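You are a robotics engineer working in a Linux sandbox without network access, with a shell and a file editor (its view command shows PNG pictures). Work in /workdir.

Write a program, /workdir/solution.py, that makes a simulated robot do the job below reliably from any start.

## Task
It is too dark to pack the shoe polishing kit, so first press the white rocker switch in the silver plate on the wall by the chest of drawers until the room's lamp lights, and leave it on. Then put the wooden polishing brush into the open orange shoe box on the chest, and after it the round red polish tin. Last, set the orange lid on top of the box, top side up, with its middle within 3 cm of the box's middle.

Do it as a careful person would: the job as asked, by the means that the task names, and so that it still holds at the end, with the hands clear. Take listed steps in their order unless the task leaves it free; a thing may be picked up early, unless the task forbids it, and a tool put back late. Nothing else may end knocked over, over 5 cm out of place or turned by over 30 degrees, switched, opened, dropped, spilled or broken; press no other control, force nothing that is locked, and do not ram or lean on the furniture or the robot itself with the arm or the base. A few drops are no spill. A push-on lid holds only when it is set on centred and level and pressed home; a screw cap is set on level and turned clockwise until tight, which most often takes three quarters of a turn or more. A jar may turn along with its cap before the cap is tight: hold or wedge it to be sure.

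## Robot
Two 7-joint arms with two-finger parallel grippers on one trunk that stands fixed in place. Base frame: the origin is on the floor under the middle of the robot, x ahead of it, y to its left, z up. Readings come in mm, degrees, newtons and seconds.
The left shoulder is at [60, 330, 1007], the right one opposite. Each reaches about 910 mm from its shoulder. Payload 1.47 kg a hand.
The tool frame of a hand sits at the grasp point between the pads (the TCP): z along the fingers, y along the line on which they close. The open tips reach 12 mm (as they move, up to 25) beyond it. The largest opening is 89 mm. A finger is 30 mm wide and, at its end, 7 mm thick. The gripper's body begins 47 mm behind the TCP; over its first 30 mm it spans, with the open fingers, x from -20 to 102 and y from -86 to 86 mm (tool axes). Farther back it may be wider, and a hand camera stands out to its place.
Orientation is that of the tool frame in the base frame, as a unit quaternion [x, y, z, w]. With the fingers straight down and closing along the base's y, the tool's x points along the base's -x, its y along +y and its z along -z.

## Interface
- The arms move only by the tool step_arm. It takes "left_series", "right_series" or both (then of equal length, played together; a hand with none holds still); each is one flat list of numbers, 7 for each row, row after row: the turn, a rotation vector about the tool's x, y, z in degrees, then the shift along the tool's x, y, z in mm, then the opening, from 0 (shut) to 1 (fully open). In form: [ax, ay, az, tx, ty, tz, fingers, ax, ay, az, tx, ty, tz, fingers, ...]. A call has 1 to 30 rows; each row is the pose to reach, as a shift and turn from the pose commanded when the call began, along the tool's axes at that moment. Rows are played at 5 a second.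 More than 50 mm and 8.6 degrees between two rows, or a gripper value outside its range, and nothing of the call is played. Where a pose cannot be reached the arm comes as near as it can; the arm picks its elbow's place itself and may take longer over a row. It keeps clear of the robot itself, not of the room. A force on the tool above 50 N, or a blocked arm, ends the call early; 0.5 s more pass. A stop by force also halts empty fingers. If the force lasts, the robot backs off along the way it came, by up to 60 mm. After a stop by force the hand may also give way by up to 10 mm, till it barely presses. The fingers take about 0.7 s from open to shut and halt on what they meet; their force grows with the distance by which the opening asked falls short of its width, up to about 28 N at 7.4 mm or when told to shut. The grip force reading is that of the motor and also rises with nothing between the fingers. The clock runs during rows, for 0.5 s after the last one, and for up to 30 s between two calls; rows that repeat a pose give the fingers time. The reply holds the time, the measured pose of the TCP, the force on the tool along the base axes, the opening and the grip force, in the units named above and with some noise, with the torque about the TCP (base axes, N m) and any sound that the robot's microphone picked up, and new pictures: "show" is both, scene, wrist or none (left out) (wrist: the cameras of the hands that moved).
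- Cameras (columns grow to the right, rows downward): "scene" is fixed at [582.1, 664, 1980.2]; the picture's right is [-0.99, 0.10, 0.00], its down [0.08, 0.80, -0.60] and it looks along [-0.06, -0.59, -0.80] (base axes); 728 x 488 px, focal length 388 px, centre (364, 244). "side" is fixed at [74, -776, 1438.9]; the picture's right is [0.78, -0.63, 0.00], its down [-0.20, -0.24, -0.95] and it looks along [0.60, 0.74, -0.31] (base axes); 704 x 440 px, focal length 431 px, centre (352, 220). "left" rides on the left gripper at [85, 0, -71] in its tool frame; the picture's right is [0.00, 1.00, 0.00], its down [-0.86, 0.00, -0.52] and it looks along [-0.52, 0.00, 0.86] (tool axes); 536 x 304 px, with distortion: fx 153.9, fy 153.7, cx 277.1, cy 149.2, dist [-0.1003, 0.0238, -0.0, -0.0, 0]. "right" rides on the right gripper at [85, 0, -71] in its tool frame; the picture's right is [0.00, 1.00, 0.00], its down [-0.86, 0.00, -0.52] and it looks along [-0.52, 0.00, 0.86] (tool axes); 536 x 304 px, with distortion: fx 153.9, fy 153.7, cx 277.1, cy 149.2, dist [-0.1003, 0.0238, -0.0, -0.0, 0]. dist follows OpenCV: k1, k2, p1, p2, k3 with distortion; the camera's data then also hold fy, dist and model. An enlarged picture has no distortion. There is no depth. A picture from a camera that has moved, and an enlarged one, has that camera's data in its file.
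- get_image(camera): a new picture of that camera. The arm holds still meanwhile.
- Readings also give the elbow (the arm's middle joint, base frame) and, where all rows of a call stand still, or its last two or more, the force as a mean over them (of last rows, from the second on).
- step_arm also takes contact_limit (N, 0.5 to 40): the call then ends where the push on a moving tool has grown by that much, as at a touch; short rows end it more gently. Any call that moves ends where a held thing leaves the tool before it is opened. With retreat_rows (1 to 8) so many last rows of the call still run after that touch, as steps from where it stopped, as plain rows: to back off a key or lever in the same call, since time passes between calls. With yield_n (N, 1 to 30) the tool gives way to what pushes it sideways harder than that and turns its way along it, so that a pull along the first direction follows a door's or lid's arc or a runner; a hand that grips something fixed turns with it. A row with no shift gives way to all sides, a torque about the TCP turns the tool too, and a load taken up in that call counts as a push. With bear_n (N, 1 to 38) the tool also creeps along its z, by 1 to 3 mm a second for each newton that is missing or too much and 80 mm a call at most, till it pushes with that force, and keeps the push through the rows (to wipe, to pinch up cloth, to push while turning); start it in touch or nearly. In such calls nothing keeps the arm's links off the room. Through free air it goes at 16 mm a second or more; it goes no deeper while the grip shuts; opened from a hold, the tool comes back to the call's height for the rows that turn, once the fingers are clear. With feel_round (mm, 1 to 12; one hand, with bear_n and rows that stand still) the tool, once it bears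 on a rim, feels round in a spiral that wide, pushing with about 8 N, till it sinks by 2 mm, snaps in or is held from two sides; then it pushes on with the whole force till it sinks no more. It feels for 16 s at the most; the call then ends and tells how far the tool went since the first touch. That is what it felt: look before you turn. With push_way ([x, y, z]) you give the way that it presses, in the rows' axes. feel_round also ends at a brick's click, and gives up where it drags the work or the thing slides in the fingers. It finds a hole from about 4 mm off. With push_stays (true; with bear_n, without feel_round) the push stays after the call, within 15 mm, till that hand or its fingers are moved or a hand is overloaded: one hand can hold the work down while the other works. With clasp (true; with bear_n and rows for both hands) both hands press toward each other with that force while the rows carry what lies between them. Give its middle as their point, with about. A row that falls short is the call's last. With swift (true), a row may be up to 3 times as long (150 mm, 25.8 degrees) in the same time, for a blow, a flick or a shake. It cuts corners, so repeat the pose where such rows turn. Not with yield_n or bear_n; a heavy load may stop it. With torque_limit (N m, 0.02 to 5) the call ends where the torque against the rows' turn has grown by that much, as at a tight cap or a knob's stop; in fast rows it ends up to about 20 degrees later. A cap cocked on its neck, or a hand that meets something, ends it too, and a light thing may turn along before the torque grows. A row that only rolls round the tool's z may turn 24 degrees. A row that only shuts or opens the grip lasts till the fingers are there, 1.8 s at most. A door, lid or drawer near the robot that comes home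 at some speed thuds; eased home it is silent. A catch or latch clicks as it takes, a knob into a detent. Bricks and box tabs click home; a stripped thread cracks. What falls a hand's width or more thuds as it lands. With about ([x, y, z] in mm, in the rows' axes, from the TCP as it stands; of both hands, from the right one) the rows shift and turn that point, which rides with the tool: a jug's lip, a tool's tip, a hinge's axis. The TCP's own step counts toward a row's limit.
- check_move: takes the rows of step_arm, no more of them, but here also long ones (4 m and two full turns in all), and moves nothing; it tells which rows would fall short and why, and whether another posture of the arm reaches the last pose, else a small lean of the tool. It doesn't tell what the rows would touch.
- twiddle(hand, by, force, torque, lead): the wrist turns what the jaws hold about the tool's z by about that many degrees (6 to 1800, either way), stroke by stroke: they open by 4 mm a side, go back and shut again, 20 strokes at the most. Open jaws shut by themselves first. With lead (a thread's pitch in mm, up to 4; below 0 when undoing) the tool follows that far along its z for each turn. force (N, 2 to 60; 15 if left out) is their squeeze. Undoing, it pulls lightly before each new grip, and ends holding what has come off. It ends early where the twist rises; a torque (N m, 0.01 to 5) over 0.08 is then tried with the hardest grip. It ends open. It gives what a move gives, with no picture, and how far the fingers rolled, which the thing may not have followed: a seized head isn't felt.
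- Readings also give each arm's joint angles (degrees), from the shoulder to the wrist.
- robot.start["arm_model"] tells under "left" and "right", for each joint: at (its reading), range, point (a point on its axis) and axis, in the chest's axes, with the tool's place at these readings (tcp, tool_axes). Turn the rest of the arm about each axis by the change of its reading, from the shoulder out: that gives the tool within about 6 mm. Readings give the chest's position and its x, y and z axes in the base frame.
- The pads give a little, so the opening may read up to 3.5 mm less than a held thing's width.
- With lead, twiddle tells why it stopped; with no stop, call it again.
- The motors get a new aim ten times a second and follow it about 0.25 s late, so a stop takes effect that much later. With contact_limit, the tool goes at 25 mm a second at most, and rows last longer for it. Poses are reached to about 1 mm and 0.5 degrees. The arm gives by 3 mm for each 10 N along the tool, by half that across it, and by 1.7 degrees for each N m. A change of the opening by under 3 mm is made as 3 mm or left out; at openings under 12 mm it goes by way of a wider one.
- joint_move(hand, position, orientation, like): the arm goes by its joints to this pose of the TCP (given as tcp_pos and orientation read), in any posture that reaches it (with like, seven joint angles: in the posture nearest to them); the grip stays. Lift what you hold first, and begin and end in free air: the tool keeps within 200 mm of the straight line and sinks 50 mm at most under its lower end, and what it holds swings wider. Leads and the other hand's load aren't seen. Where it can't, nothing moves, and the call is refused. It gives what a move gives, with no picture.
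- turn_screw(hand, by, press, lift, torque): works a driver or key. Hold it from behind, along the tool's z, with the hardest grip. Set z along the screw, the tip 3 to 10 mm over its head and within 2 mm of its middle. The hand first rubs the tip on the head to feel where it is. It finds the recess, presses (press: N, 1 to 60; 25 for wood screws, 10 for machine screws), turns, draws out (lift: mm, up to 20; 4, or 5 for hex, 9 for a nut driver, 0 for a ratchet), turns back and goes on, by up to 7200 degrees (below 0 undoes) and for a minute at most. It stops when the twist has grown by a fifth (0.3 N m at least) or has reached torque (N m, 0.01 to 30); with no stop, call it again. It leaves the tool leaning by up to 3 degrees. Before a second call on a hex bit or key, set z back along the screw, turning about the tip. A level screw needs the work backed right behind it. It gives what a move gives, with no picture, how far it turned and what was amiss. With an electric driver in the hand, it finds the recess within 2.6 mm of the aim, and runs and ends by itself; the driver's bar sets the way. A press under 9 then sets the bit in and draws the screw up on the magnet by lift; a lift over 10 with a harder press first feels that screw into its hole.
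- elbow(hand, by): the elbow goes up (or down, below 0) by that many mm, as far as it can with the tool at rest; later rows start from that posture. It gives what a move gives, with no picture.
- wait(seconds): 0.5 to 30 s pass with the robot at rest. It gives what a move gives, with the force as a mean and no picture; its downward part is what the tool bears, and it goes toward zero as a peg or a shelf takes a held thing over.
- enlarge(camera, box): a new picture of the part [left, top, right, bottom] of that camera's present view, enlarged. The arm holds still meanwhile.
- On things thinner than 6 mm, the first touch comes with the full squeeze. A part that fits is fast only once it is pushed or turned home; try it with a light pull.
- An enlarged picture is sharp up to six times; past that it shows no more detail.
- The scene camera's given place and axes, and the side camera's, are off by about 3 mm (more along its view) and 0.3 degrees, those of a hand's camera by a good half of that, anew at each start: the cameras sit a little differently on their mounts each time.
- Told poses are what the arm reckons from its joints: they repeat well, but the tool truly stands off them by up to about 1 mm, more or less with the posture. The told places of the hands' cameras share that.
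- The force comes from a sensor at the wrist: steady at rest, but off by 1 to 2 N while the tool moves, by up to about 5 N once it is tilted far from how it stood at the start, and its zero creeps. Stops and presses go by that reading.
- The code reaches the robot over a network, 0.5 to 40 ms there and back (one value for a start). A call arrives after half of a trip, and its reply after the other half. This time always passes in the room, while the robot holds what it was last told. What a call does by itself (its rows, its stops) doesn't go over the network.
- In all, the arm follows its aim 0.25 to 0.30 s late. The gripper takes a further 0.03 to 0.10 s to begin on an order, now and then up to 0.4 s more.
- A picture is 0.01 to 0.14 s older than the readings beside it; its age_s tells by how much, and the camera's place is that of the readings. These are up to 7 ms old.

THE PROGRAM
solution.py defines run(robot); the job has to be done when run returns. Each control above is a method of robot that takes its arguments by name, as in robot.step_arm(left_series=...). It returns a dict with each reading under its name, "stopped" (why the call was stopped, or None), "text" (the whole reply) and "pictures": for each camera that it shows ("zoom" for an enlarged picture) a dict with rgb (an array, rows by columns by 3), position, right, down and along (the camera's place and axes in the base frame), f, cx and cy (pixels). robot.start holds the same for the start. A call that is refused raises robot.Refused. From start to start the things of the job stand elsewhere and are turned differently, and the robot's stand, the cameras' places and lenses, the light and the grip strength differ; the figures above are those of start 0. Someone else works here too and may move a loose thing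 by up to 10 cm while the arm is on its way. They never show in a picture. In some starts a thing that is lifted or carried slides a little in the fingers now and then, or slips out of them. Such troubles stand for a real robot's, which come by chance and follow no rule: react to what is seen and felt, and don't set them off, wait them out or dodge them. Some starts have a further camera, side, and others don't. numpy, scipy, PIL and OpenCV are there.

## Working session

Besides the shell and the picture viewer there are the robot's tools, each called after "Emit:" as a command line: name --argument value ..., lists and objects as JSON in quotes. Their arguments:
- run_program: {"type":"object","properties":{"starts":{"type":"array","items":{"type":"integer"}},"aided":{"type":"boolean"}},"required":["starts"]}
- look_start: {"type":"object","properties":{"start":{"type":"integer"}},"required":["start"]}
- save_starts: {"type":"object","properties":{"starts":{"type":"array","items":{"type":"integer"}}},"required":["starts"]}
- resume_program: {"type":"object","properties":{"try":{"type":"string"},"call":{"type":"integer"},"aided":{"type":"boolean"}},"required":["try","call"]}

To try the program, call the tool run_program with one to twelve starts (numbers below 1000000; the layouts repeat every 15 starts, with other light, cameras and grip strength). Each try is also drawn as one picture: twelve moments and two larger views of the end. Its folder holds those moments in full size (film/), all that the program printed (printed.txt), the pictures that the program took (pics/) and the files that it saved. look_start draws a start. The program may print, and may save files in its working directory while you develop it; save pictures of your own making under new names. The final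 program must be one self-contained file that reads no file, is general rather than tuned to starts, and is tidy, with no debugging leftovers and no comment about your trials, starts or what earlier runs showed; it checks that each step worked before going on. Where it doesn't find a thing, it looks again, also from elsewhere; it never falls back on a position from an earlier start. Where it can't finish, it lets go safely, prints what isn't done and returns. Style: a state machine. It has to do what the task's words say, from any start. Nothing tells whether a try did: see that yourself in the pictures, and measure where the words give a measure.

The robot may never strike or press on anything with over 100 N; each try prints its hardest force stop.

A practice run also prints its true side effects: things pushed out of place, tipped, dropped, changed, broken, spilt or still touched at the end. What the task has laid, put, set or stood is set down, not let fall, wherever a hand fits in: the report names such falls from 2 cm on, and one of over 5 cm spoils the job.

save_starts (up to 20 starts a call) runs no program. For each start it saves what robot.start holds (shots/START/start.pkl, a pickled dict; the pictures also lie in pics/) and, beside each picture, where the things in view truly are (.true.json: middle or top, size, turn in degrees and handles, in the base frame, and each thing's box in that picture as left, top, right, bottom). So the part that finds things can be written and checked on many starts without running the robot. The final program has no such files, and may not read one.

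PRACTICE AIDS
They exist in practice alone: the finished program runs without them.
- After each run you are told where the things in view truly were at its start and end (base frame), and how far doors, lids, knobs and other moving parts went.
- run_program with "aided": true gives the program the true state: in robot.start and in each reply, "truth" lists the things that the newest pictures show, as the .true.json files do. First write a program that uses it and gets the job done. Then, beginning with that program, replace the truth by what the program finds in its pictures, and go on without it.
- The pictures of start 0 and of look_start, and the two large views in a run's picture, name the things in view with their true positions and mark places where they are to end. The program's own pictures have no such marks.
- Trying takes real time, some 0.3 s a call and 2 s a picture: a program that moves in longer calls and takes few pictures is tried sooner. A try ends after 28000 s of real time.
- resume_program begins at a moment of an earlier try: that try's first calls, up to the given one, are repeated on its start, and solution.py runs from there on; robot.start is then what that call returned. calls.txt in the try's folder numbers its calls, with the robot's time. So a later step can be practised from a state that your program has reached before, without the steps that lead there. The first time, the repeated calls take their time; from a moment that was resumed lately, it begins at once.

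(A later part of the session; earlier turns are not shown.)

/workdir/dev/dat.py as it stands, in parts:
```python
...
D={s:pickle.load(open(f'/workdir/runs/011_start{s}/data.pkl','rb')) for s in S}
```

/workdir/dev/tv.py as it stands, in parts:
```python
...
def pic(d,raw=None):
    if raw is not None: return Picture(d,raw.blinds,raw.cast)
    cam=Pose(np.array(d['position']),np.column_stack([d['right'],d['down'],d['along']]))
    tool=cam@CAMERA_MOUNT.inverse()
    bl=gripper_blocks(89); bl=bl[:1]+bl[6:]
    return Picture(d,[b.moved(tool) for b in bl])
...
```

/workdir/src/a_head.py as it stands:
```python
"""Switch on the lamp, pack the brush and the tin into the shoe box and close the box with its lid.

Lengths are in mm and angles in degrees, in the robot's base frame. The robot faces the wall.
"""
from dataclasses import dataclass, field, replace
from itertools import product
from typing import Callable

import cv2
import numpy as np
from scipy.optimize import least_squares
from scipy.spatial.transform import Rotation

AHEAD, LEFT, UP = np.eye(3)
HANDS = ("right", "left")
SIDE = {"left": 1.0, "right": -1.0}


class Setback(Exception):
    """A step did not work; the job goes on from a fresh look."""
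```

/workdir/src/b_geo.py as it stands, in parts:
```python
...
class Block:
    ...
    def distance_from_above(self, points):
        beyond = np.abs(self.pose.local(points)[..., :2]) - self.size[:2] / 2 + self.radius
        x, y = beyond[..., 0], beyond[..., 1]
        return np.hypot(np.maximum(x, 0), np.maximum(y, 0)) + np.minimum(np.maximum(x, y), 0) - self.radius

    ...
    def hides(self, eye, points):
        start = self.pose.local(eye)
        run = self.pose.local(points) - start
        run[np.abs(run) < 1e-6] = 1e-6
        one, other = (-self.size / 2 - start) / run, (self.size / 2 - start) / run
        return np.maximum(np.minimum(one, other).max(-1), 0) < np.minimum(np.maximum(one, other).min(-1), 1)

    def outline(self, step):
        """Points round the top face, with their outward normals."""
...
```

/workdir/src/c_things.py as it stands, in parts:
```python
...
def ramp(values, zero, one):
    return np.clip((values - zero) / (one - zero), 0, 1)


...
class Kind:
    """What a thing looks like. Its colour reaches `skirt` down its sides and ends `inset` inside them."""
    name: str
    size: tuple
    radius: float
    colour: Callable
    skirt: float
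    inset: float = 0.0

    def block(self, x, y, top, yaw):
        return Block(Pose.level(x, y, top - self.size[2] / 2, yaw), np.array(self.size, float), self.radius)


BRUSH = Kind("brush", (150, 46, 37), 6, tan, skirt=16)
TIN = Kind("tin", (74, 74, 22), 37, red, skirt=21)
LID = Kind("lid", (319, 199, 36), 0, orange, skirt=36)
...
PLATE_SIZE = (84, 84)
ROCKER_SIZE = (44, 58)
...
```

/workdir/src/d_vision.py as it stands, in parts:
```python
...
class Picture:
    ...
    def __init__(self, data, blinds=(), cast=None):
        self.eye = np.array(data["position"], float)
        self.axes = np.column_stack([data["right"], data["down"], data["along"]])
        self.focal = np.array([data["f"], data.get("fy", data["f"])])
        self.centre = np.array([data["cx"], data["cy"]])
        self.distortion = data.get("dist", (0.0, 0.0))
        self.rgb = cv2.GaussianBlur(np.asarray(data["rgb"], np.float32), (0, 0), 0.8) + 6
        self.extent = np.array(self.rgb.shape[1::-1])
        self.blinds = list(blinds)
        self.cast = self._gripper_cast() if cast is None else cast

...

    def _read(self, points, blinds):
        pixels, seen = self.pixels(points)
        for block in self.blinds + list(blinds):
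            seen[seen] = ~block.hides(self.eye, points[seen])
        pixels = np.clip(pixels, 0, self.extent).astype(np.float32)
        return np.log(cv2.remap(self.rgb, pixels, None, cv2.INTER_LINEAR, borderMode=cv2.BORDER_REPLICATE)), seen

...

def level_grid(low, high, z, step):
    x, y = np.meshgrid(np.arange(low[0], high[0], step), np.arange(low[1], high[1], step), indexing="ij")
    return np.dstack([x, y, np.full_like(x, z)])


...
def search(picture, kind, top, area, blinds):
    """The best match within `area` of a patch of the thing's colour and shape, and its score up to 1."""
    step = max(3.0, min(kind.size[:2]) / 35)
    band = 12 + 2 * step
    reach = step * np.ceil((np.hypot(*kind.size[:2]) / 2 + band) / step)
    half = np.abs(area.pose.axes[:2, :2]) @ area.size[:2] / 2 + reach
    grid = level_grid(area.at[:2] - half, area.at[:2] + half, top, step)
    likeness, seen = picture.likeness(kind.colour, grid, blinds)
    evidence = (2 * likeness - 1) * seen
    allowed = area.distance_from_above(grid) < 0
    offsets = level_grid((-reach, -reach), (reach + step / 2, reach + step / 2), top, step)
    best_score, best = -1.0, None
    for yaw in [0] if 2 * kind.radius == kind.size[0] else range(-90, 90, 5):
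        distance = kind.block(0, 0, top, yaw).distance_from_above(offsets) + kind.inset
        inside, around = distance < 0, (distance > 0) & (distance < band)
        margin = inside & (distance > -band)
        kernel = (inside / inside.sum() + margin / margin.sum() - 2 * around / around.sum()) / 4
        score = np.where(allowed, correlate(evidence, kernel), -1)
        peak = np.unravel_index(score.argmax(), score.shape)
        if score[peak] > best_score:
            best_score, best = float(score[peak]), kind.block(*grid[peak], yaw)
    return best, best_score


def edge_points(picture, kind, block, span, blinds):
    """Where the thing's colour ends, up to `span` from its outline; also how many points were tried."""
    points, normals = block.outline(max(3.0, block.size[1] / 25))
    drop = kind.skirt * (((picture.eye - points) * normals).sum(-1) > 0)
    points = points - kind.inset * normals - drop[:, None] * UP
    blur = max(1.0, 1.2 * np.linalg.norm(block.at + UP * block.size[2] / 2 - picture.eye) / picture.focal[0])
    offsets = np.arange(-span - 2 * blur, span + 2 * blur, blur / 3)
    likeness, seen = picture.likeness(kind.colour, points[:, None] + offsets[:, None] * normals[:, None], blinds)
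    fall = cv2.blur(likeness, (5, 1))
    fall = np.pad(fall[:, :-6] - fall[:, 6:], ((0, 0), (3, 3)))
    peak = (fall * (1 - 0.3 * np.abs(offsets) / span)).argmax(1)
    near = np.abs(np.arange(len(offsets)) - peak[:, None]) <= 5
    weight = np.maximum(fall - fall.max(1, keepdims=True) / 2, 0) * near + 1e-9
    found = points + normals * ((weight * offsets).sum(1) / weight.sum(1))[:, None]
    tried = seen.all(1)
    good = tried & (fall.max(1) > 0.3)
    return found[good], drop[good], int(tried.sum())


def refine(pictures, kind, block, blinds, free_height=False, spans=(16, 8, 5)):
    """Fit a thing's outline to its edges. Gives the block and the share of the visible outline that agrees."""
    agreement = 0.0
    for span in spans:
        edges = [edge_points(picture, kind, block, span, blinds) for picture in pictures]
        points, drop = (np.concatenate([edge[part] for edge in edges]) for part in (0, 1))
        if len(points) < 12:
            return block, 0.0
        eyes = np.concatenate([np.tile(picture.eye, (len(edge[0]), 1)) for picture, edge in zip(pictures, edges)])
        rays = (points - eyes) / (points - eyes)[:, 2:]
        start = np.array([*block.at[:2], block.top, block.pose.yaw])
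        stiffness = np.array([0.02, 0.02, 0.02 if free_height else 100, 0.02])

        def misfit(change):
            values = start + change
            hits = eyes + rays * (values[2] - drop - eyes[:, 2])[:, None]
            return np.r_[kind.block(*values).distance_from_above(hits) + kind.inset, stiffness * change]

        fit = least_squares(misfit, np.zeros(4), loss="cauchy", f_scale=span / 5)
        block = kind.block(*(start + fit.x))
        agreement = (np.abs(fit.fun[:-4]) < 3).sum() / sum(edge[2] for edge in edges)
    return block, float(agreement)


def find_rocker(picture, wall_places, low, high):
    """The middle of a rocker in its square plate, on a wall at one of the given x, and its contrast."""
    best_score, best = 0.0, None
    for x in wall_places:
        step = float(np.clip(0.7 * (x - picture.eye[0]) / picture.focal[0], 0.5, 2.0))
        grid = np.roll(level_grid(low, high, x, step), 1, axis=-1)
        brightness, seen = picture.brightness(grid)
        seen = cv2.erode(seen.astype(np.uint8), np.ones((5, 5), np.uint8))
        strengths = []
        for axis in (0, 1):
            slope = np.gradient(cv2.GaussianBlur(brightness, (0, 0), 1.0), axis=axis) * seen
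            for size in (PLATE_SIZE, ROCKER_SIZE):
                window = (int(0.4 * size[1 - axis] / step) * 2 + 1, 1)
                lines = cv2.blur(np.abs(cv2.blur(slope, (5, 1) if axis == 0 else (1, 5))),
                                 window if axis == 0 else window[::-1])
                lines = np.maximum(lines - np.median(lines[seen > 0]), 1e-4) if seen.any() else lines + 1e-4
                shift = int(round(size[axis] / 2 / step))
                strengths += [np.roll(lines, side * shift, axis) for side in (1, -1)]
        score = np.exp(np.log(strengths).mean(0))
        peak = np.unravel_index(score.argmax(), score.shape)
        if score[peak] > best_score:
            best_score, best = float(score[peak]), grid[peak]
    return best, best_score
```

View /workdir/m.png

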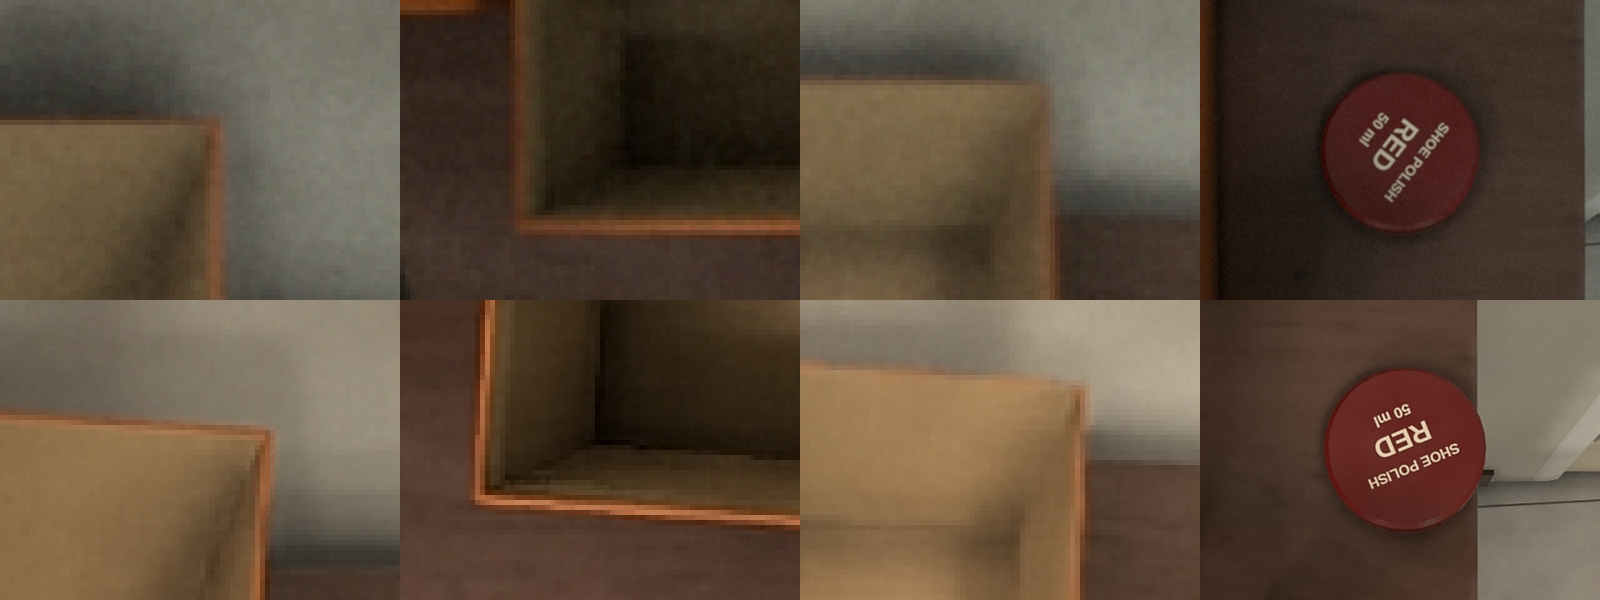

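```bash
cd /workdir/src; python - <<'E'
s=open('d_vision.py').read()
a=s.index('    def _read(self'); b=s.index('def level_grid')
s=s[:a]+'''    def read(self, points, blinds=()):
        """The colours at a grid of points, and which of the points are in view."""
        pixels, seen = self.pixels(points)
        for block in self.blinds + list(blinds):
            seen[seen] = ~block.hides(self.eye, points[seen])
        pixels = np.clip(pixels, 0, self.extent).astype(np.float32)
        return cv2.remap(self.rgb, pixels, None, cv2.INTER_LINEAR, borderMode=cv2.BORDER_REPLICATE), seen

    def likeness(self, kind, colours):
        """How well colours suit a kind of thing, from 0 to 1."""
        chroma = -np.diff(np.log(colours)) - self.cast
        return kind.colour(chroma[..., 0], chroma[..., 1])


'''+s[b:]
s=s.replace('''    likeness, seen = picture.likeness(kind.colour, grid, blinds)
    evidence = (2 * likeness - 1) * seen
''','''    colours, seen = picture.read(grid, blinds)
    evidence = (2 * picture.likeness(kind, colours) - 1) * seen
''')
a=s.index('def edge_points'); b=s.index('def refine')
s=s[:a]+'''def edge_points(picture, kind, block, span, blinds):
    """The thing's edges up to `span` from its outline, their depth under its top, and the number tried."""
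    points, normals = block.outline(max(3.0, block.size[1] / 25))
    drop = kind.skirt * (((picture.eye - points) * normals).sum(-1) > 0)
    points = points - kind.rim / 2 * normals - drop[:, None] * UP
    distance = np.linalg.norm(block.at + UP * block.size[2] / 2 - picture.eye)
    step = max(0.3, 0.5 * distance / picture.focal[0])
    offsets = np.arange(-span - 5 * step, span + 5 * step, step)
    colours, seen = picture.read(points[:, None] + offsets[:, None] * normals[:, None], blinds)

    likeness = gaussian_filter1d(picture.likeness(kind, colours), 1.5, axis=1)
    fall = np.pad(likeness[:, :-8] - likeness[:, 8:], ((0, 0), (4, 4)))
    if kind.rim:
        sharpness = -gaussian_filter1d(colours[..., 0] - colours[..., 1], 1.5, axis=1, order=2)
    else:
        sharpness = np.linalg.norm(gaussian_filter1d(colours, 1.0, axis=1, order=1), axis=-1)
    peak = (sharpness * ramp(fall, 0.1, 0.5) * (1 - 0.3 * np.abs(offsets) / span)).argmax(1)
    rows = np.arange(len(points))
    near = np.abs(np.arange(len(offsets)) - peak[:, None]) <= 3
    weight = np.maximum(sharpness - 0.6 * sharpness[rows, peak][:, None], 0) * near + 1e-9
    found = points + normals * ((weight * offsets).sum(1) / weight.sum(1))[:, None]
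    tried = seen.all(1)
    good = tried & (fall[rows, peak] > 0.2)
    return found[good], drop[good], int(tried.sum())


'''+s[b:]
s=s.replace('distance_from_above(offsets) + kind.inset','distance_from_above(offsets) + kind.rim').replace('distance_from_above(hits) + kind.inset','distance_from_above(hits) + kind.rim / 2')
s=s.replace('''        brightness, seen = picture.brightness(grid)
''','''        colours, seen = picture.read(grid)
        brightness = np.log(colours.mean(-1))
''')
open('d_vision.py','w').write(s)
s=open('c_things.py').read()
s=s.replace('inset: float','rim: float').replace('inset=3','rim=3').replace('and ends `inset` inside them','; an open thing has a `rim`').replace('sides ;','sides;')
open('c_things.py','w').write(s)
s=open('a_head.py').read()
s=s.replace('from scipy.optimize','from scipy.ndimage import gaussian_filter1d\nfrom scipy.optimize')
open('a_head.py','w').write(s)
E
cat a_head.py b_geo.py c_things.py d_vision.py > ../dev/lib.py; cd ..; python dev/tv.py | sort -s -k1,1 | grep -v == | cut -c1-11,35-200
```

```text
  box 0.77 -1.5 -1.9  0.   0.1] 0.73 | [-0.4  2.1 -0.   0.1] 0.79 [ 2.6  1.2 -0.   0.1] 0.85 [ 2.2  1.1 -3.1  0.2] 0.13s
  box 0.83 2.9 1.  0.  0.5] 0.76 | [2.2 3.2 0.  0.4] 0.99 [1.8 2.  0.  0.4] 0.97 [1.7 2.1 0.3 0.4] 0.12s
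  box 0.74  -3.1  0.  -0. ] 0.72 | [ 4.   0.7 -0.  -0.3] 0.79 [ 2.8 -0.4 -0.  -0.1] 0.94 [ 2.8 -0.5 -2.2 -0.1] 0.12s
  box 0.72   0.8  0.   1.3] 0.58 | [ 1.4 -0.6  0.   0.8] 0.89 [ 1.3 -1.3  0.   0.4] 0.97 [-0.6 -0.8  3.2  0.3] 0.12s
  box 0.88  3.1 -2.4  0.  -0.5] 0.79 | [ 3.1  0.   0.  -0.7] 0.99 [ 2.6 -1.   0.  -0.7] 0.97 [ 2.1 -1.   1.5 -0.7] 0.11s
  box 0.77  -3.9  0.  -0.2] 0.58 | [ 1.6 -0.2  0.   0. ] 0.96 [ 1.5 -1.1  0.   0. ] 0.94 [ 1.2 -1.1  0.7  0. ] 0.12s
  box 0.88 0.5 0.  0.4] 0.67 | [ 1.6  1.2 -0.   0.3] 0.97 [ 0.7  0.  -0.   0.4] 0.95 [ 0.9  0.  -0.8  0.3] 0.12s
  box 0.84 1.6 0.  0.1] 0.68 | [0.4 3.8 0.  0. ] 0.99 [-1.   3.   0.   0.3] 0.97 [-1.6  3.1  2.   0.2] 0.13s
  box 0.81   0.1  0.  -0. ] 0.67 | [-0.7  1.4  0.  -0.2] 0.96 [-0.7  0.6  0.  -0.3] 0.95 [-0.5  0.6 -0.5 -0.3] 0.12s
  box 0.86  -0.1  0.  -0.3] 0.61 | [0.3 1.2 0.  0.2] 0.91 [ 1.5  0.6  0.  -0.1] 0.95 [-0.1  0.4  2.9  0. ] 0.12s
  box 0.91  -1.3  0.  -0.2] 0.75 | [1.4 1.1 0.  0.3] 0.97 [0.9 0.5 0.  0.1] 0.97 [0.3 0.6 1.7 0.1] 0.12s
  box 0.89  -3.   0.  -0.3] 0.72 | [ 2.4 -0.9  0.  -0.1] 0.99 [ 1.6 -2.1  0.  -0.1] 0.98 [ 1.2 -2.   1.1 -0.1] 0.12s
  lid 0.69  0.5 -1.8 -0.   0.2] 1.00 | [-0.3  2.3 -0.   0.4] 0.98 [-1.7  0.1 -0.   0.5] 0.96 [-0.7  0.9 -3.4  0.4] 0.14s
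  lid 0.76 2.5 5.7 0.  0.2] 1.00 | [ 2.4 -1.8  0.   0.4] 0.94 [ 1.7 -3.5  0.   0.3] 0.99 [ 1.5 -3.3  1.5  0.3] 0.14s
  lid 0.66  2.8 -5.2 -0.   0. ] 0.95 | [-1.2  2.9  0.   0.2] 0.99 [-1.9  1.8 -0.   0. ] 0.99 [-2.   1.8  0.2  0. ] 0.12s
  lid 0.66  1.4  4.  -0.   0. ] 1.00 | [ 1.7  0.4 -0.   0. ] 0.97 [ 1.   0.7 -0.  -0.1] 0.97 [ 1.4 -0.4 -3.   0. ] 0.13s
  lid 0.78  -1.9 -0.  -0.1] 1.00 | [-4.  -0.6 -0.  -0.1] 0.84 [-1.7 -0.9 -0.  -0.1] 0.98 [ 0.3 -2.6 -3.5 -0.2] 0.12s
  lid 0.69  3.  -2.3 -0.   0. ] 0.96 | [ 4.5  0.5 -0.   0.2] 0.98 [ 3.7 -1.6 -0.   0.3] 0.98 [ 4.3 -1.2 -2.9  0.2] 0.13s
  lid 0.72 -0.3  1.6 -0.   0.2] 1.00 | [ 1.6  0.3  0.  -0.1] 0.82 [-0.1  1.6  0.   0. ] 1.00 [-0.5  0.9  3.  -0. ] 0.13s
  lid 0.70 -1.8  5.6 -0.   0.1] 1.00 | [1.7 0.9 0.  0. ] 1.00 [ 0.7 -0.7  0.  -0. ] 1.00 [ 0.6 -0.6  1.1 -0. ] 0.13s
  lid 0.66  3.8 10.3 -0.  -0.5] 1.00 | [ 3.1  3.5  0.  -0.2] 0.99 [ 2.7  2.3  0.  -0.1] 0.99 [ 2.5  2.4  1.1 -0.1] 0.13s
  lid 0.65 2.2 6.  0.  0.2] 1.00 | [0.8 2.6 0.  0.1] 0.99 [0.3 0.6 0.  0.1] 0.99 [-0.   0.7  1.8  0.1] 0.12s
  lid 0.69  1.4  1.4 -0.   0.1] 1.00 | [ 0.8 -1.  -0.  -0.1] 0.98 [ 0.1 -2.1 -0.  -0.2] 0.98 [ 0.4 -2.3 -2.  -0.2] 0.13s
  lid 0.73  -2.2 -0.  -0.1] 1.00 | [ 1.6  1.2  0.  -0. ] 1.00 [ 0.9  0.1  0.  -0.1] 1.00 [ 0.7  0.1  0.9 -0.1] 0.12s
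  tin 0.77   4.3 -0.  38. ] 0.66 | [-0.4  1.5 -0.  38. ] 0.74 [-1.   0.8 -0.  38. ] 0.78 [  4.5   0.8 -12.1  38. ] 0.13s
  tin 0.79  13.2   1.9  -0.  -35. ] 0.56 | [  2.3   2.   -0.  -35. ] 0.80 [  0.8   1.1  -0.  -34.9] 0.82 [  4.6   1.4  -8.2 -34.9] 0.12s
  tin 0.76  18.5   0.3  -0.  -51. ] 0.50 | [  6.3  -2.   -0.  -51. ] 0.75 [  0.7  -1.2  -0.  -51. ] 0.76 [  6.2  -1.1 -11.8 -51. ] 0.12s
  tin 0.76   2.3   0.6  -0.  -26.1] 0.82 | [  0.4  -0.6  -0.  -26.1] 0.86 [  0.2  -1.1  -0.  -26.1] 0.94 [  2.1  -1.1  -4.1 -26.1] 0.12s
  tin 0.79  -1.7 -0.  67. ] 0.76 | [ 2.7 -0.6 -0.  67. ] 0.72 [ 1.7 -1.7 -0.  67. ] 0.82 [ 4.2 -1.8 -5.8 67. ] 0.13s
  tin 0.76   3.1  -0.4  -0.  -56. ] 0.89 | [  1.2   0.1  -0.  -56. ] 0.81 [  1.1  -1.3  -0.  -56. ] 0.84 [  4.4  -1.6  -7.7 -56. ] 0.13s
  tin 0.77  -1.8 -0.  73. ] 0.64 | [-0.1  0.3 -0.  73. ] 0.72 [-0.8 -0.9 -0.  73. ] 0.78 [ 3.8 -1.  -9.8 73. ] 0.12s
  tin 0.79   5.2 -0.  87. ] 0.55 | [ 0.8  3.5 -0.  87. ] 1.00 [-1.   2.5 -0.  87. ] 0.85 [ 2.3  2.7 -7.8 87. ] 0.13s
  tin 0.78  0.3  5.1 -0.  -9.9] 0.54 | [ 3.8 -0.9 -0.  -9.9] 0.79 [ -0.2  -0.3  -0.  -10. ] 0.85 [  4.3  -0.7 -10.6 -10. ] 0.13s
  tin 0.73   0.3 -0.  -8. ] 0.72 | [ 1.9  0.7 -0.  -8. ] 0.95 [ 0.2 -0.  -0.  -8. ] 0.88 [ 2.5 -0.2 -5.7 -8. ] 0.13s
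  tin 0.78   3.7 -0.  20. ] 0.59 | [ 1.2  1.1 -0.  20. ] 0.75 [-0.4 -0.5 -0.  20. ] 0.82 [  4.3  -1.  -10.7  20. ] 0.13s
  tin 0.78   4.   -1.7  -0.  -69. ] 0.84 | [  5.5  -2.2  -0.  -69. ] 0.70 [  0.5  -2.7  -0.  -69. ] 0.82 [  3.3  -2.8  -6.3 -69. ] 0.13s
brush 0.79  3.2  3.4  0.5 -0.3] 1.00 | [ 0.3  3.6  0.5 -0.1] 0.93 [-0.7  1.7  0.5 -0.1] 0.88 [ 1.7  0.8 -6.6 -0.1] 0.29s
brush 0.85 3.1 2.8 0.5 0.2] 0.94 | [ 2.5  2.1  0.5 -0.1] 0.95 [1.5 0.9 0.5 0. ] 1.00 [ 1.9  1.  -3.3  0. ] 0.32s
brush 0.71  -0.8  0.5 -2.3] 0.64 | [3.  0.  0.5 0.2] 1.00 [ 2.2 -1.7  0.5  0.3] 0.98 [ 3.  -0.5 -5.9  0.2] 0.32s
brush 0.77 6.6 0.5 0.4] 0.86 | [0.3 0.7 0.5 0.3] 1.00 [-0.6 -0.5  0.5  0.4] 1.00 [-0.5 -0.5 -0.3  0.4] 0.32s
brush 0.82  3.4  0.3  0.5 -0.1] 0.98 | [ 2.5 -0.2  0.5 -0.3] 1.00 [ 1.7 -1.5  0.5 -0.4] 1.00 [ 2.1 -1.5 -2.3 -0.4] 0.36s
brush 0.79  3.2  0.4  0.5 -0.1] 1.00 | [ 1.8 -0.6  0.5  0.3] 1.00 [ 0.8 -1.7  0.5  0.3] 1.00 [ 1.2 -1.6 -2.8  0.3] 0.33s
brush 0.77 2.2 1.1 0.5 0.6] 0.93 | [ 0.5 -0.1  0.5  0.2] 0.98 [ 1.3 -0.5  0.5  0.1] 1.00 [ 1.1 -0.9 -4.6  0.1] 0.32s
brush 0.83 3.6 0.5 0.6] 0.98 | [-0.3  3.4  0.5  0.4] 1.00 [-1.3  2.3  0.5  0.3] 1.00 [-1.   2.3 -1.1  0.3] 0.32s
brush 0.77  2.9  4.9  0.5 -0.6] 0.89 | [ 0.5  2.4  0.5 -0.8] 1.00 [-0.4  1.2  0.5 -0.9] 1.00 [-0.1  1.2 -1.6 -0.9] 0.31s
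brush 0.72  1.4  2.2  0.5 -0.3] 1.00 | [ 0.5  1.2  0.5 -0.3] 1.00 [-0.3 -0.1  0.5 -0.3] 1.00 [-0.2 -0.1 -0.5 -0.3] 0.33s
brush 0.81 1.6 1.3 0.5 0.6] 1.00 | [0.9 1.1 0.5 0.6] 1.00 [ 0.2 -0.   0.5  0.5] 1.00 [ 0.4 -0.  -1.2  0.5] 0.32s
brush 0.81  -0.8  0.5  0.4] 0.96 | [ 1.5 -1.3  0.5  0.4] 0.98 [ 0.8 -2.4  0.5  0.4] 1.00 [ 1.3 -2.3 -2.6  0.4] 0.33s
```

```bash
cd /workdir/src; sed -i 's/self.centre = np.array(\[data\["cx"\], data\["cy"\]\])/self.centre = np.array([data["cx"], data["cy"]]) - 0.5/' d_vision.py; sed -i 's/red, skirt=21/red, skirt=9/' c_things.py; cat a_head.py b_geo.py c_things.py d_vision.py > ../dev/lib.py; cd ..; python dev/tv.py | grep -E "tin|box" | sort -s -k1,1 | cut -c1-11,35-200
cat > dev/ts.py <<'E'
from tv import *
for s in S:
    sw=np.array(D[s]['T']['light switch rocker']['centre'])
    p=pic(D[s]['sw1']); t0=time.time()
    a,sc=find_rocker(p,np.arange(600,900,20),(-650,1000),(150,1500)); t1=time.time()
    # second best: mask out
    _,s2=find_rocker(p,np.arange(600,900,20),(-650,1000),(sw[1]-20,1500)); _,s3=find_rocker(p,np.arange(600,900,20),(sw[1]+20,900),(400,1500))
    out=[]
    for k in ('sw1','sw2'):
        z=pic(D[s][k+'_z'],pic(D[s][k]))
        b,sb=find_rocker(z,np.arange(-40,41,3)+a[0],a[1:]-110,a[1:]+110); out+=[b-sw,round(sb,3)]
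    print(s,a-sw,'%.4f %.4f %.4f'%(sc,s2,s3),*out,'%.1f'%(t1-t0))
E
python dev/ts.py
```

```text
  box 0.76 -2.7 -3.1  0.   0.1] 0.73 | [-1.6  1.  -0.   0.1] 0.79 [ 1.9  0.6 -0.   0.1] 0.85 [ 1.6  0.5 -3.1  0.2] 0.12s
  box 0.83  1.7 -0.2  0.   0.5] 0.76 | [1.2 2.1 0.  0.4] 0.99 [1.2 1.4 0.  0.4] 0.97 [1.1 1.4 0.3 0.4] 0.12s
  box 0.74 -1.2 -4.3  0.  -0.1] 0.72 | [ 2.9 -0.4 -0.  -0.4] 0.78 [ 2.2 -1.1 -0.  -0.1] 0.94 [ 2.2 -1.1 -2.2 -0.1] 0.12s
  box 0.71 -4.1 -0.5  0.   1.3] 0.57 | [ 0.4 -1.6  0.   0.8] 0.88 [ 0.7 -1.9  0.   0.4] 0.97 [-1.3 -1.4  3.2  0.3] 0.11s
  box 0.87  1.8 -3.4  0.  -0.6] 0.80 | [ 2.  -1.   0.  -0.7] 0.99 [ 2.  -1.6  0.  -0.7] 0.97 [ 1.5 -1.6  1.5 -0.7] 0.12s
  box 0.76  -5.1  0.  -0.2] 0.58 | [ 0.6 -1.3  0.   0. ] 0.96 [ 0.8 -1.7  0.   0. ] 0.94 [ 0.6 -1.7  0.7  0. ] 0.12s
  box 0.87  -0.8  0.   0.4] 0.68 | [ 0.5  0.1 -0.   0.3] 0.97 [ 0.1 -0.6 -0.   0.4] 0.95 [ 0.3 -0.6 -0.8  0.3] 0.12s
  box 0.84   0.5  0.   0.2] 0.72 | [-0.7  2.8  0.   0. ] 0.99 [-1.7  2.4  0.   0.3] 0.97 [-2.2  2.5  2.   0.2] 0.12s
  box 0.81  -1.2  0.  -0.1] 0.68 | [-1.8  0.3  0.  -0.3] 0.96 [-1.3 -0.   0.  -0.3] 0.94 [-1.2 -0.  -0.5 -0.3] 0.11s
  box 0.87 -2.3 -1.4  0.  -0.3] 0.62 | [-0.7  0.1  0.   0.2] 0.91 [ 0.9 -0.   0.  -0.1] 0.95 [-0.7 -0.3  2.9  0. ] 0.11s
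  box 0.92  -2.5  0.  -0.2] 0.78 | [0.3 0.  0.  0.3] 0.97 [ 0.2 -0.1  0.   0.1] 0.97 [-0.4 -0.   1.7  0.1] 0.12s
  box 0.89  -4.1  0.  -0.2] 0.73 | [ 1.3 -2.   0.  -0.1] 0.99 [ 1.  -2.7  0.  -0.1] 0.98 [ 0.6 -2.7  1.  -0.1] 0.12s
  tin 0.78   2.3 -0.  38. ] 0.89 | [-0.8  1.5 -0.  38. ] 0.89 [-1.   0.6 -0.  38. ] 0.99 [ 2.4  0.6 -8.3 38. ] 0.12s
  tin 0.79   5.1   1.4  -0.  -35. ] 0.78 | [  1.1   1.2  -0.  -35. ] 0.91 [  0.9   0.9  -0.  -35. ] 0.97 [  2.4   1.1  -4.4 -35. ] 0.13s
  tin 0.76   8.   -1.7  -0.  -51. ] 0.56 | [  3.6  -3.   -0.  -51.1] 0.78 [  0.8  -1.4  -0.  -51.1] 1.00 [  3.8  -1.4  -7.5 -51. ] 0.11s
  tin 0.76   0.1  -0.   -0.  -26. ] 0.79 | [ -0.8  -1.5  -0.  -26. ] 0.95 [ -0.1  -1.3  -0.  -26. ] 0.97 [  0.2  -1.3  -0.8 -26. ] 0.12s
  tin 0.78  -2.  -0.  67. ] 0.95 | [ 1.8 -1.7 -0.  67. ] 0.90 [ 1.5 -1.9 -0.  67. ] 0.97 [ 2.5 -2.  -3.  67. ] 0.13s
  tin 0.76   0.9  -1.7  -0.  -56. ] 0.75 | [  0.2  -0.8  -0.  -56. ] 0.95 [  0.9  -1.5  -0.  -56. ] 1.00 [  2.1  -1.6  -3.3 -56. ] 0.12s
  tin 0.78   0.7 -0.  73. ] 0.62 | [-0.7 -0.6 -0.  73. ] 0.91 [-0.6 -1.1 -0.  73. ] 0.97 [ 1.9 -1.2 -6.6 73. ] 0.12s
  tin 0.81   3.3 -0.  87. ] 0.90 | [-0.7  2.4 -0.  87.1] 1.00 [-1.   2.3 -0.  87. ] 1.00 [ 0.2  2.3 -4.2 87. ] 0.12s
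  tin 0.79   3.5  -1.   -0.  -10. ] 0.51 | [  1.1  -2.   -0.  -10. ] 0.84 [ -0.2  -0.5  -0.  -10. ] 1.00 [  1.5  -0.7  -5.  -10. ] 0.12s
  tin 0.74  -0.9 -0.  -8. ] 0.69 | [-0.4 -0.2 -0.  -8. ] 0.95 [-0.2 -0.2 -0.  -8. ] 1.00 [ 0.6 -0.2 -2.1 -8. ] 0.12s
  tin 0.79   1.5 -0.  20. ] 0.85 | [ 0.5  0.3 -0.  19.9] 0.96 [-0.2 -0.6 -0.  20. ] 1.00 [ 1.6 -0.9 -5.8 20. ] 0.13s
  tin 0.78   1.1  -2.2  -0.  -69. ] 0.75 | [  2.1  -3.1  -0.  -69.1] 0.97 [  0.4  -2.9  -0.  -69. ] 0.97 [  1.6  -2.9  -3.4 -69. ] 0.11s
0 [-26.    1.8  14.5] 0.0324 0.0111 0.0422 [-3.   0.8  3. ] 0.054 [ 0.   1.3 -2. ] 0.068 3.0
1 [14.   2.2 -5.5] 0.0508 0.0084 0.0329 [-2.   1.7  1. ] 0.079 [-2.   1.7  0.5] 0.063 3.0
2 [-6.  -2.5  4.5] 0.0579 0.0120 0.0517 [ 8.  -0.5 -1. ] 0.09 [ 2.  -0.5 -1. ] 0.066 3.0
3 [-6.  -1.8  3.1] 0.0592 0.0110 0.0418 [ 2.  -1.3 -0.9] 0.099 [-4.  -0.8  1.6] 0.069 3.2
5 [ 4.  -0.2  0.3] 0.0445 0.0109 0.0346 [ 0.  -1.7  1.3] 0.067 [ 0.  -0.7  1.3] 0.068 3.2
6 [-6.  -0.1  5.4] 0.0355 0.0113 0.0490 [ 8.  -1.6 -2.1] 0.055 [-1.  -1.1  0.4] 0.063 3.1
7 [-6.  -0.   3.6] 0.0348 0.0110 0.0349 [-7.  -0.   2.1] 0.058 [-1.  -0.5 -0.4] 0.063 3.1
8 [-6.   1.7  2.9] 0.0560 0.0091 0.0431 [ 2.   2.2 -2.6] 0.1 [-4.   3.2  0.9] 0.07 3.2
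9 [-6.  -3.3  3.3] 0.0561 0.0114 0.0430 [ 2.  -2.3 -1.2] 0.087 [-1.  -2.3  0.3] 0.066 3.2
10 [4.  1.5 0.1] 0.0670 0.0179 0.0407 [-6.  -1.   2.1] 0.079 [-3.   1.   1.6] 0.062 3.3
11 [-16.   -2.5   8.9] 0.0523 0.0077 0.0391 [-2.  -0.   0.4] 0.083 [-2.   0.5  0.9] 0.066 3.2
12 [ 4.  -0.9  1.4] 0.0404 0.0076 0.0340 [-6.  -2.4  3.4] 0.066 [-3.  -1.9  1.4] 0.066 3.2
```

```bash
cd /workdir/src; python - <<'E'
s=open('d_vision.py').read()
a=s.index('def find_rocker')
s=s[:a]+'''def rocker_scores(picture, grid, step):
    """For each point of a grid on the wall, the contrast of a plate and a rocker on a plain ground there."""
    colours, seen = picture.read(grid)
    brightness = cv2.GaussianBlur(np.log(colours.mean(-1)), (0, 0), 1.0)
    hidden = cv2.dilate((~seen).astype(np.float32), np.ones((5, 5), np.uint8))
    logs, busy = [], 0.1 * hidden
    for axis in (0, 1):
        along = 1 if axis == 0 else -1
        slope = np.abs(cv2.blur(np.gradient(brightness, axis=axis), (5, 1)[::along])) * (1 - hidden)
        busy = busy + slope
        for size in (PLATE_SIZE, ROCKER_SIZE):
            lines = np.log(cv2.blur(slope, (int(0.4 * size[1 - axis] / step) * 2 + 1, 1)[::along]) + 1e-4)
            logs += [np.roll(lines, side * round(size[axis] / 2 / step), axis) for side in (1, -1)]
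    inner, outer = (int(half / step) * 2 + 1 for half in (54, 70))
    around = cv2.blur(busy, (outer, outer)) * outer ** 2 - cv2.blur(busy, (inner, inner)) * inner ** 2
    return np.exp(np.mean(logs, axis=0)) - around / (outer ** 2 - inner ** 2)


def find_rocker(picture, wall_places, low, high):
    """The middle of the rocker, on a wall at one of the given x and between two (y, z), and its score."""
    best_score, best = 0.0, None
    for x in wall_places:
        step = float(np.clip((x - picture.eye[0]) / picture.focal[0], 0.6, 3.0))
        grid = np.roll(level_grid(low, high, x, step), 1, axis=-1)
        score = rocker_scores(picture, grid, step)
        peak = np.unravel_index(score.argmax(), score.shape)
        if score[peak] > best_score:
            best_score, best = float(score[peak]), grid[peak]
    return best, best_score


'''
open('d_vision.py','w').write(s)
E
cat a_head.py b_geo.py c_things.py d_vision.py > ../dev/lib.py; cd ..; python dev/ts.py
```

```text
Traceback (most recent call last):
  File "/workdir/dev/ts.py", line 11, in <module>
    b,sb=find_rocker(z,np.arange(-40,41,3)+a[0],a[1:]-110,a[1:]+110); out+=[b-sw,round(sb,3)]
                                                                            ~^~~
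TypeError: unsupported operand type(s) for -: 'NoneType' and 'float'
```

```bash
cd /workdir/src; sed -i 's/\[\], 0.1 \* hidden/[], 0.02 * hidden/; s/best_score, best = 0.0, None/best_score, best = -np.inf, None/' d_vision.py; cat a_head.py b_geo.py c_things.py d_vision.py > ../dev/lib.py; cd ..; python dev/ts.py
```

```text
0 [-86.   -6.2  38.4] 0.0337 0.0122 0.0233 [-48.   -2.2  14.2] 0.032 [-48.   -6.4  26.8] 0.012 1.6
1 [14.   4.2 -5.3] 0.0516 0.0065 0.0142 [-2.   1.6  1.1] 0.083 [ 1.   1.6 -1.3] 0.065 1.5
2 [-6.  -3.1  6.1] 0.0632 0.0155 0.0394 [ 8.  -0.3 -0.7] 0.093 [ 2.  -0.9 -1.3] 0.069 1.5
3 [-6.  -2.4  3.9] 0.0623 0.0155 0.0240 [ 2.  -1.4 -1.1] 0.103 [-4.  -0.8  1.3] 0.071 1.6
5 [4.  0.8 0. ] 0.0456 0.0126 0.0121 [ 6.  -1.2 -0.8] 0.069 [ 0.  -1.2  1. ] 0.069 1.5
6 [-6.  -0.1  4.3] 0.0365 0.0145 0.0313 [14.  -2.1 -3.7] 0.057 [-1.  -1.5  0.5] 0.065 1.6
7 [-6.  -0.   1.7] 0.0361 0.0132 0.0124 [-4.   1.6  1.5] 0.057 [-1.  -0.8 -0.9] 0.064 1.4
8 [-26.   -0.    9.6] 0.0617 0.0140 0.0156 [ 0.   2.2 -2. ] 0.105 [-3.   2.8  0.4] 0.071 1.5
9 [-6.  -4.7  4.1] 0.0614 0.0151 0.0311 [ 2.  -2.5 -1.5] 0.091 [-1.  -2.5  0.3] 0.068 1.6
10 [-16.   -4.    7.5] 0.0804 0.0237 0.0350 [-5.  -0.6  1.3] 0.083 [-2.   0.6  0.7] 0.066 1.5
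11 [-16.   -3.2   9.2] 0.0592 0.0115 0.0181 [ 1.   0.2 -0.6] 0.09 [-2.   0.2  1.2] 0.067 1.6
12 [-16.   -1.    9.4] 0.0423 0.0100 0.0150 [ 1.  -1.8 -0.4] 0.065 [-2.  -2.4  0.8] 0.068 1.5
```

```bash
cd /workdir; cat dev/e3.py dev/e4.py dev/e5.py; cut -c1-220 runs/008_start4/printed.txt | head -70
```

```text
def show(b,names=('box lid','shoe box')):
    r=b.call('get_image',camera='scene'); T=truth(r)
    for n in names:
        if n in T: print('   ',n,{k:v for k,v in T[n].items() if k in('centre','yaw','tilt','foot_top_z')})
    return T
def run(robot):
    b=Bot(robot)
    T=light(b,robot)
    b.move('right',[400,-330,1200],att(0))
    lid=np.array(T['box lid']['centre']); box=np.array(T['shoe box']['centre'])
    b.move('left',[400,400,1250],att(0))
    gam=25
    R=rz(gam)@att(0,0,-90); z=R[:,2]
    tip=lid+[-60,159.5-17,0]
    p=tip-z*24
    b.move('left',p-z*60+[0,0,150],rz(gam)@att(0,0,-60))
    b.move('left',p-z*60,R,g=.75)
    b.call('get_image',camera='left')
    b.move('left',p,R,step=15)
    r=b.call('wait',seconds=.6); print(r['left_force'],r['left_ft_torque'])
    b.move('left',g=0,hold=1); show(b)
    b.move('left',p+[0,0,20],R,step=10)
    r=b.call('wait',seconds=.6); print(r['left_force'],r['left_ft_torque']); show(b)
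    b.move('left',p+[0,0,140],R,step=25)
    b.call('get_image',camera='left')
    q=p-lid+box+[0,0,76+18]
    b.move('left',q+[0,0,7],R,step=25); show(b)
    b.move('left',q+[0,0,-25],R,step=4,contact_limit=2.5); show(b)
    b.move('left',g=.7,hold=1); show(b)
    p,R=b.pose('left')
    b.move('left',p-z*60,R)
    b.move('left',p-z*60+[50,0,150],att(0,0,-30),g=1); show(b)
def run(robot):
    b=Bot(robot)
    T=show(b)
    c=np.array(T['box lid']['centre']); yaw=T['box lid']['yaw']
    u=rz(yaw)[:,0]
    for h,sg in (('left',1),('right',-1)):
        R=att(yaw if sg>0 else yaw)
        b.move(h,c+sg*u*(159.5+16+15)+[0,0,100],R)
        b.move(h,c+sg*u*(159.5+16+15)+[0,0,0],R)
    for h,sg in (('left',1),('right',-1)):
        b.move(h,c+sg*u*(159.5+16+1)+[0,0,0],step=7)
    show(b)
    r=carry(b,c,[0,0,0],0,5,clasp=True,bear_n=6); print(r['text']); show(b)
    r=carry(b,c,[0,0,15],0,3,clasp=True,bear_n=6); show(b)
    r=carry(b,c,[0,0,0],-45,12,clasp=True,bear_n=6); show(b)
    r=carry(b,c,[0,0,-25],0,8,clasp=True,bear_n=6,contact_limit=3); print(r['text']); show(b)
def run(robot):
    b=Bot(robot)
    T=show(b)
    c=np.array(T['box lid']['centre']); yaw=T['box lid']['yaw']; box=np.array(T['shoe box']['centre'])
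    u=rz(yaw)[:,0]
    for h,sg in (('left',1),('right',-1)):
        b.move(h,c+sg*u*(159.5+16+15))
    for h,sg in (('left',1),('right',-1)):
        b.move(h,c+sg*u*(159.5+16+15)+[0,0,70])
    yaw+=90; u=rz(yaw)[:,0]
    for h,sg in (('left',1),('right',-1)):
        R=att(yaw)
        b.move(h,c+sg*u*(99.5+16+15)+[0,0,70],R)
        b.move(h,c+sg*u*(99.5+16+15)+[0,0,0],R)
    for h,sg in (('left',1),('right',-1)):
        b.move(h,c+sg*u*(99.5+16+1)+[0,0,0],step=7)
    r=carry(b,c,[0,0,0],0,5,clasp=True,bear_n=6); show(b)
    r=carry(b,c,[0,0,12],0,3,clasp=True,bear_n=6); show(b)
    r=carry(b,c,[0,0,0],90-yaw,12,clasp=True,bear_n=6); T=show(b)
    d=box-np.array(T['box lid']['centre']); d[2]=0
    r=carry(b,c,d+[0,0,-6],-wrap(2*T['box lid']['yaw'])/2,3,clasp=True,bear_n=6); T=show(b)
    b.call('get_image',camera='left');b.call('get_image',camera='right')
    b.zoom_at('left',box+[155,95,50],50);b.zoom_at('left',box+[-155,95,50],50)
    r=carry(b,c,[0,0,-45],0,15,clasp=True,bear_n=6,contact_limit=3); show(b)
    b.call('get_image',camera='left')
    box lid [533.0, 81.0, 994.0] 44.0 0 [976.0, 1012.0]
    shoe box [536.0, 80.0, 918.0] -180.0 0 [860.0, 976.0]
left -> [670.  213.3 994. ] err [-0.7 -0.2  0.4] 0.1 F [-0.1, -0.1, 0.1] w 89.0 q [ -2  31  18  71 -10  79  60] t 66.3  
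right -> [396.  -51.3 994. ] err [ 0.2 -0.2 -0.1] 0.0 F [0.4, 0.3, -0.2] w 89.0 q [ 33  -7   6 120   1  67  -5] t 67.0  
left -> [ 670.   213.3 1064. ] err [-0.7 -0.2 -1.3] 0.0 F [-0.1, -0.2, -0.3] w 89.0 q [  1  34  18  56 -10  92  60] t 68.0  
right -> [ 396.   -51.3 1064. ] err [-0.6 -0.8  0.2] 0.1 F [0.3, 0.4, 0.1] w 89.0 q [ 33  -9   6 110   1  78  -6] t 69.0  
left -> [ 442.3  174.9 1064. ] err [-0.  -0.2 -0.3] 0.1 F [-0.3, -0.3, -0.1] w 89.0 q [  4 -14  16 115   4  78 153] t 71.9  
left -> [442.3 174.9 994. ] err [0.3 0.1 0.7] 0.1 F [0.0, -0.3, 0.1] w 89.0 q [  4 -12  17 125   4  67 153] t 72.9  
right -> [ 623.7  -12.9 1064. ] err [0.3 0.4 0.1] 0.2 F [0.3, 0.1, 0.4] w 89.0 q [  27   48    9   30   -7  102 -103] t 76.4  
right -> [623.7 -12.9 994. ] err [-0.3 -0.1 -0.8] 0.2 F [0.6, 0.2, 0.3] w 89.0 q [  24   38   10   59   -6   83 -102] t 77.5  
left -> [452.1 164.8 994. ] err [ 0.2 -0.   0.6] 0.0 F [0.0, -0.3, -0.1] w 89.0 q [  4 -10  18 122   3  67 154] t 78.4  
right -> [613.9  -2.8 994. ] err [ 0.5 -0.1  0. ] 0.0 F [0.3, 0.2, 0.1] w 89.0 q [  25   37   10   61   -6   82 -100] t 79.4  
   left [455.6 162.6 994.3] [133.7  -0.   -0.1] F [-5.1, 4.7, 2.1] [  4  -9  18 122   3  67 154]
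   right [613.   -3.8 994.7] [133.6   0.2  -0.2] F [5.4, -4.4, -0.2] [  25   37   10   61   -6   82 -100]
   81.0 None  []
    box lid [534.0, 79.0, 994.0] 44.0 0 [976.0, 1012.0]
    shoe box [536.0, 80.0, 918.0] -180.0 0 [860.0, 976.0]
   left [ 454.9  162.7 1005.1] [133.8  -0.1   0. ] F [-3.7, 3.8, -0.5] [  4 -10  18 120   3  69 154]
   right [ 612.9   -3.1 1006.2] [133.8   0.2  -0.2] F [3.8, -4.0, 0.1] [  25   37   10   59   -6   84 -100]
   82.1 None  []
    box lid [534.0, 80.0, 1005.0] 44.0 0 [987.0, 1023.0]
    shoe box [536.0, 80.0, 918.0] -180.0 0 [860.0, 976.0]
   left [ 531.1  194.4 1005.8] [90.2 -0.3 -0. ] F [-0.7, 6.8, -0.5] [  2   3  14 107  -1  70 107]
   right [ 530.9  -34.7 1005.3] [90.2  0.2 -0.1] F [0.8, -6.8, -0.1] [ 27  16   6  91  -2  73 -57]
   85.1 None  []
    box lid [531.0, 80.0, 1005.0] 0.0 0 [986.0, 1024.0]
    shoe box [536.0, 80.0, 918.0] -180.0 0 [860.0, 976.0]
   left [535.5 194.3 999.9] [90.2 -0.3 -0. ] F [-0.6, 6.0, -0.3] [  2   4  14 107  -1  70 107]
   right [535.1 -34.8 999.6] [90.   0.1 -0.2] F [1.0, -5.9, -0.1] [ 27  16   6  91  -2  73 -57]
   86.3 None  []
    box lid [536.0, 80.0, 999.0] 0.0 0 [980.0, 1018.0]
    shoe box [536.0, 80.0, 918.0] -180.0 0 [860.0, 976.0]
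   left [535.5 194.6 964.1] [90.2 -0.2 -0. ] F [0.0, 0.1, 0.0] [  3   5  14 111  -1  64 107]
   right [534.9 -34.7 963.8] [90.   0.  -0.2] F [0.3, -0.2, 0.2] [ 27  17   6  95  -2  67 -57]
   89.5 stopped in row 14 (left hand): the force on the tool changed by as much as was asked; the commanded pose now lies on the row's line, as far along as the tool got  ['stopped in row 14 (left hand)']
    box lid [536.0, 80.0, 963.0] 0.0 0 [945.0, 981.0]
    shoe box [536.0, 80.0, 918.0] -180.0 0 [860.0, 976.0]
```

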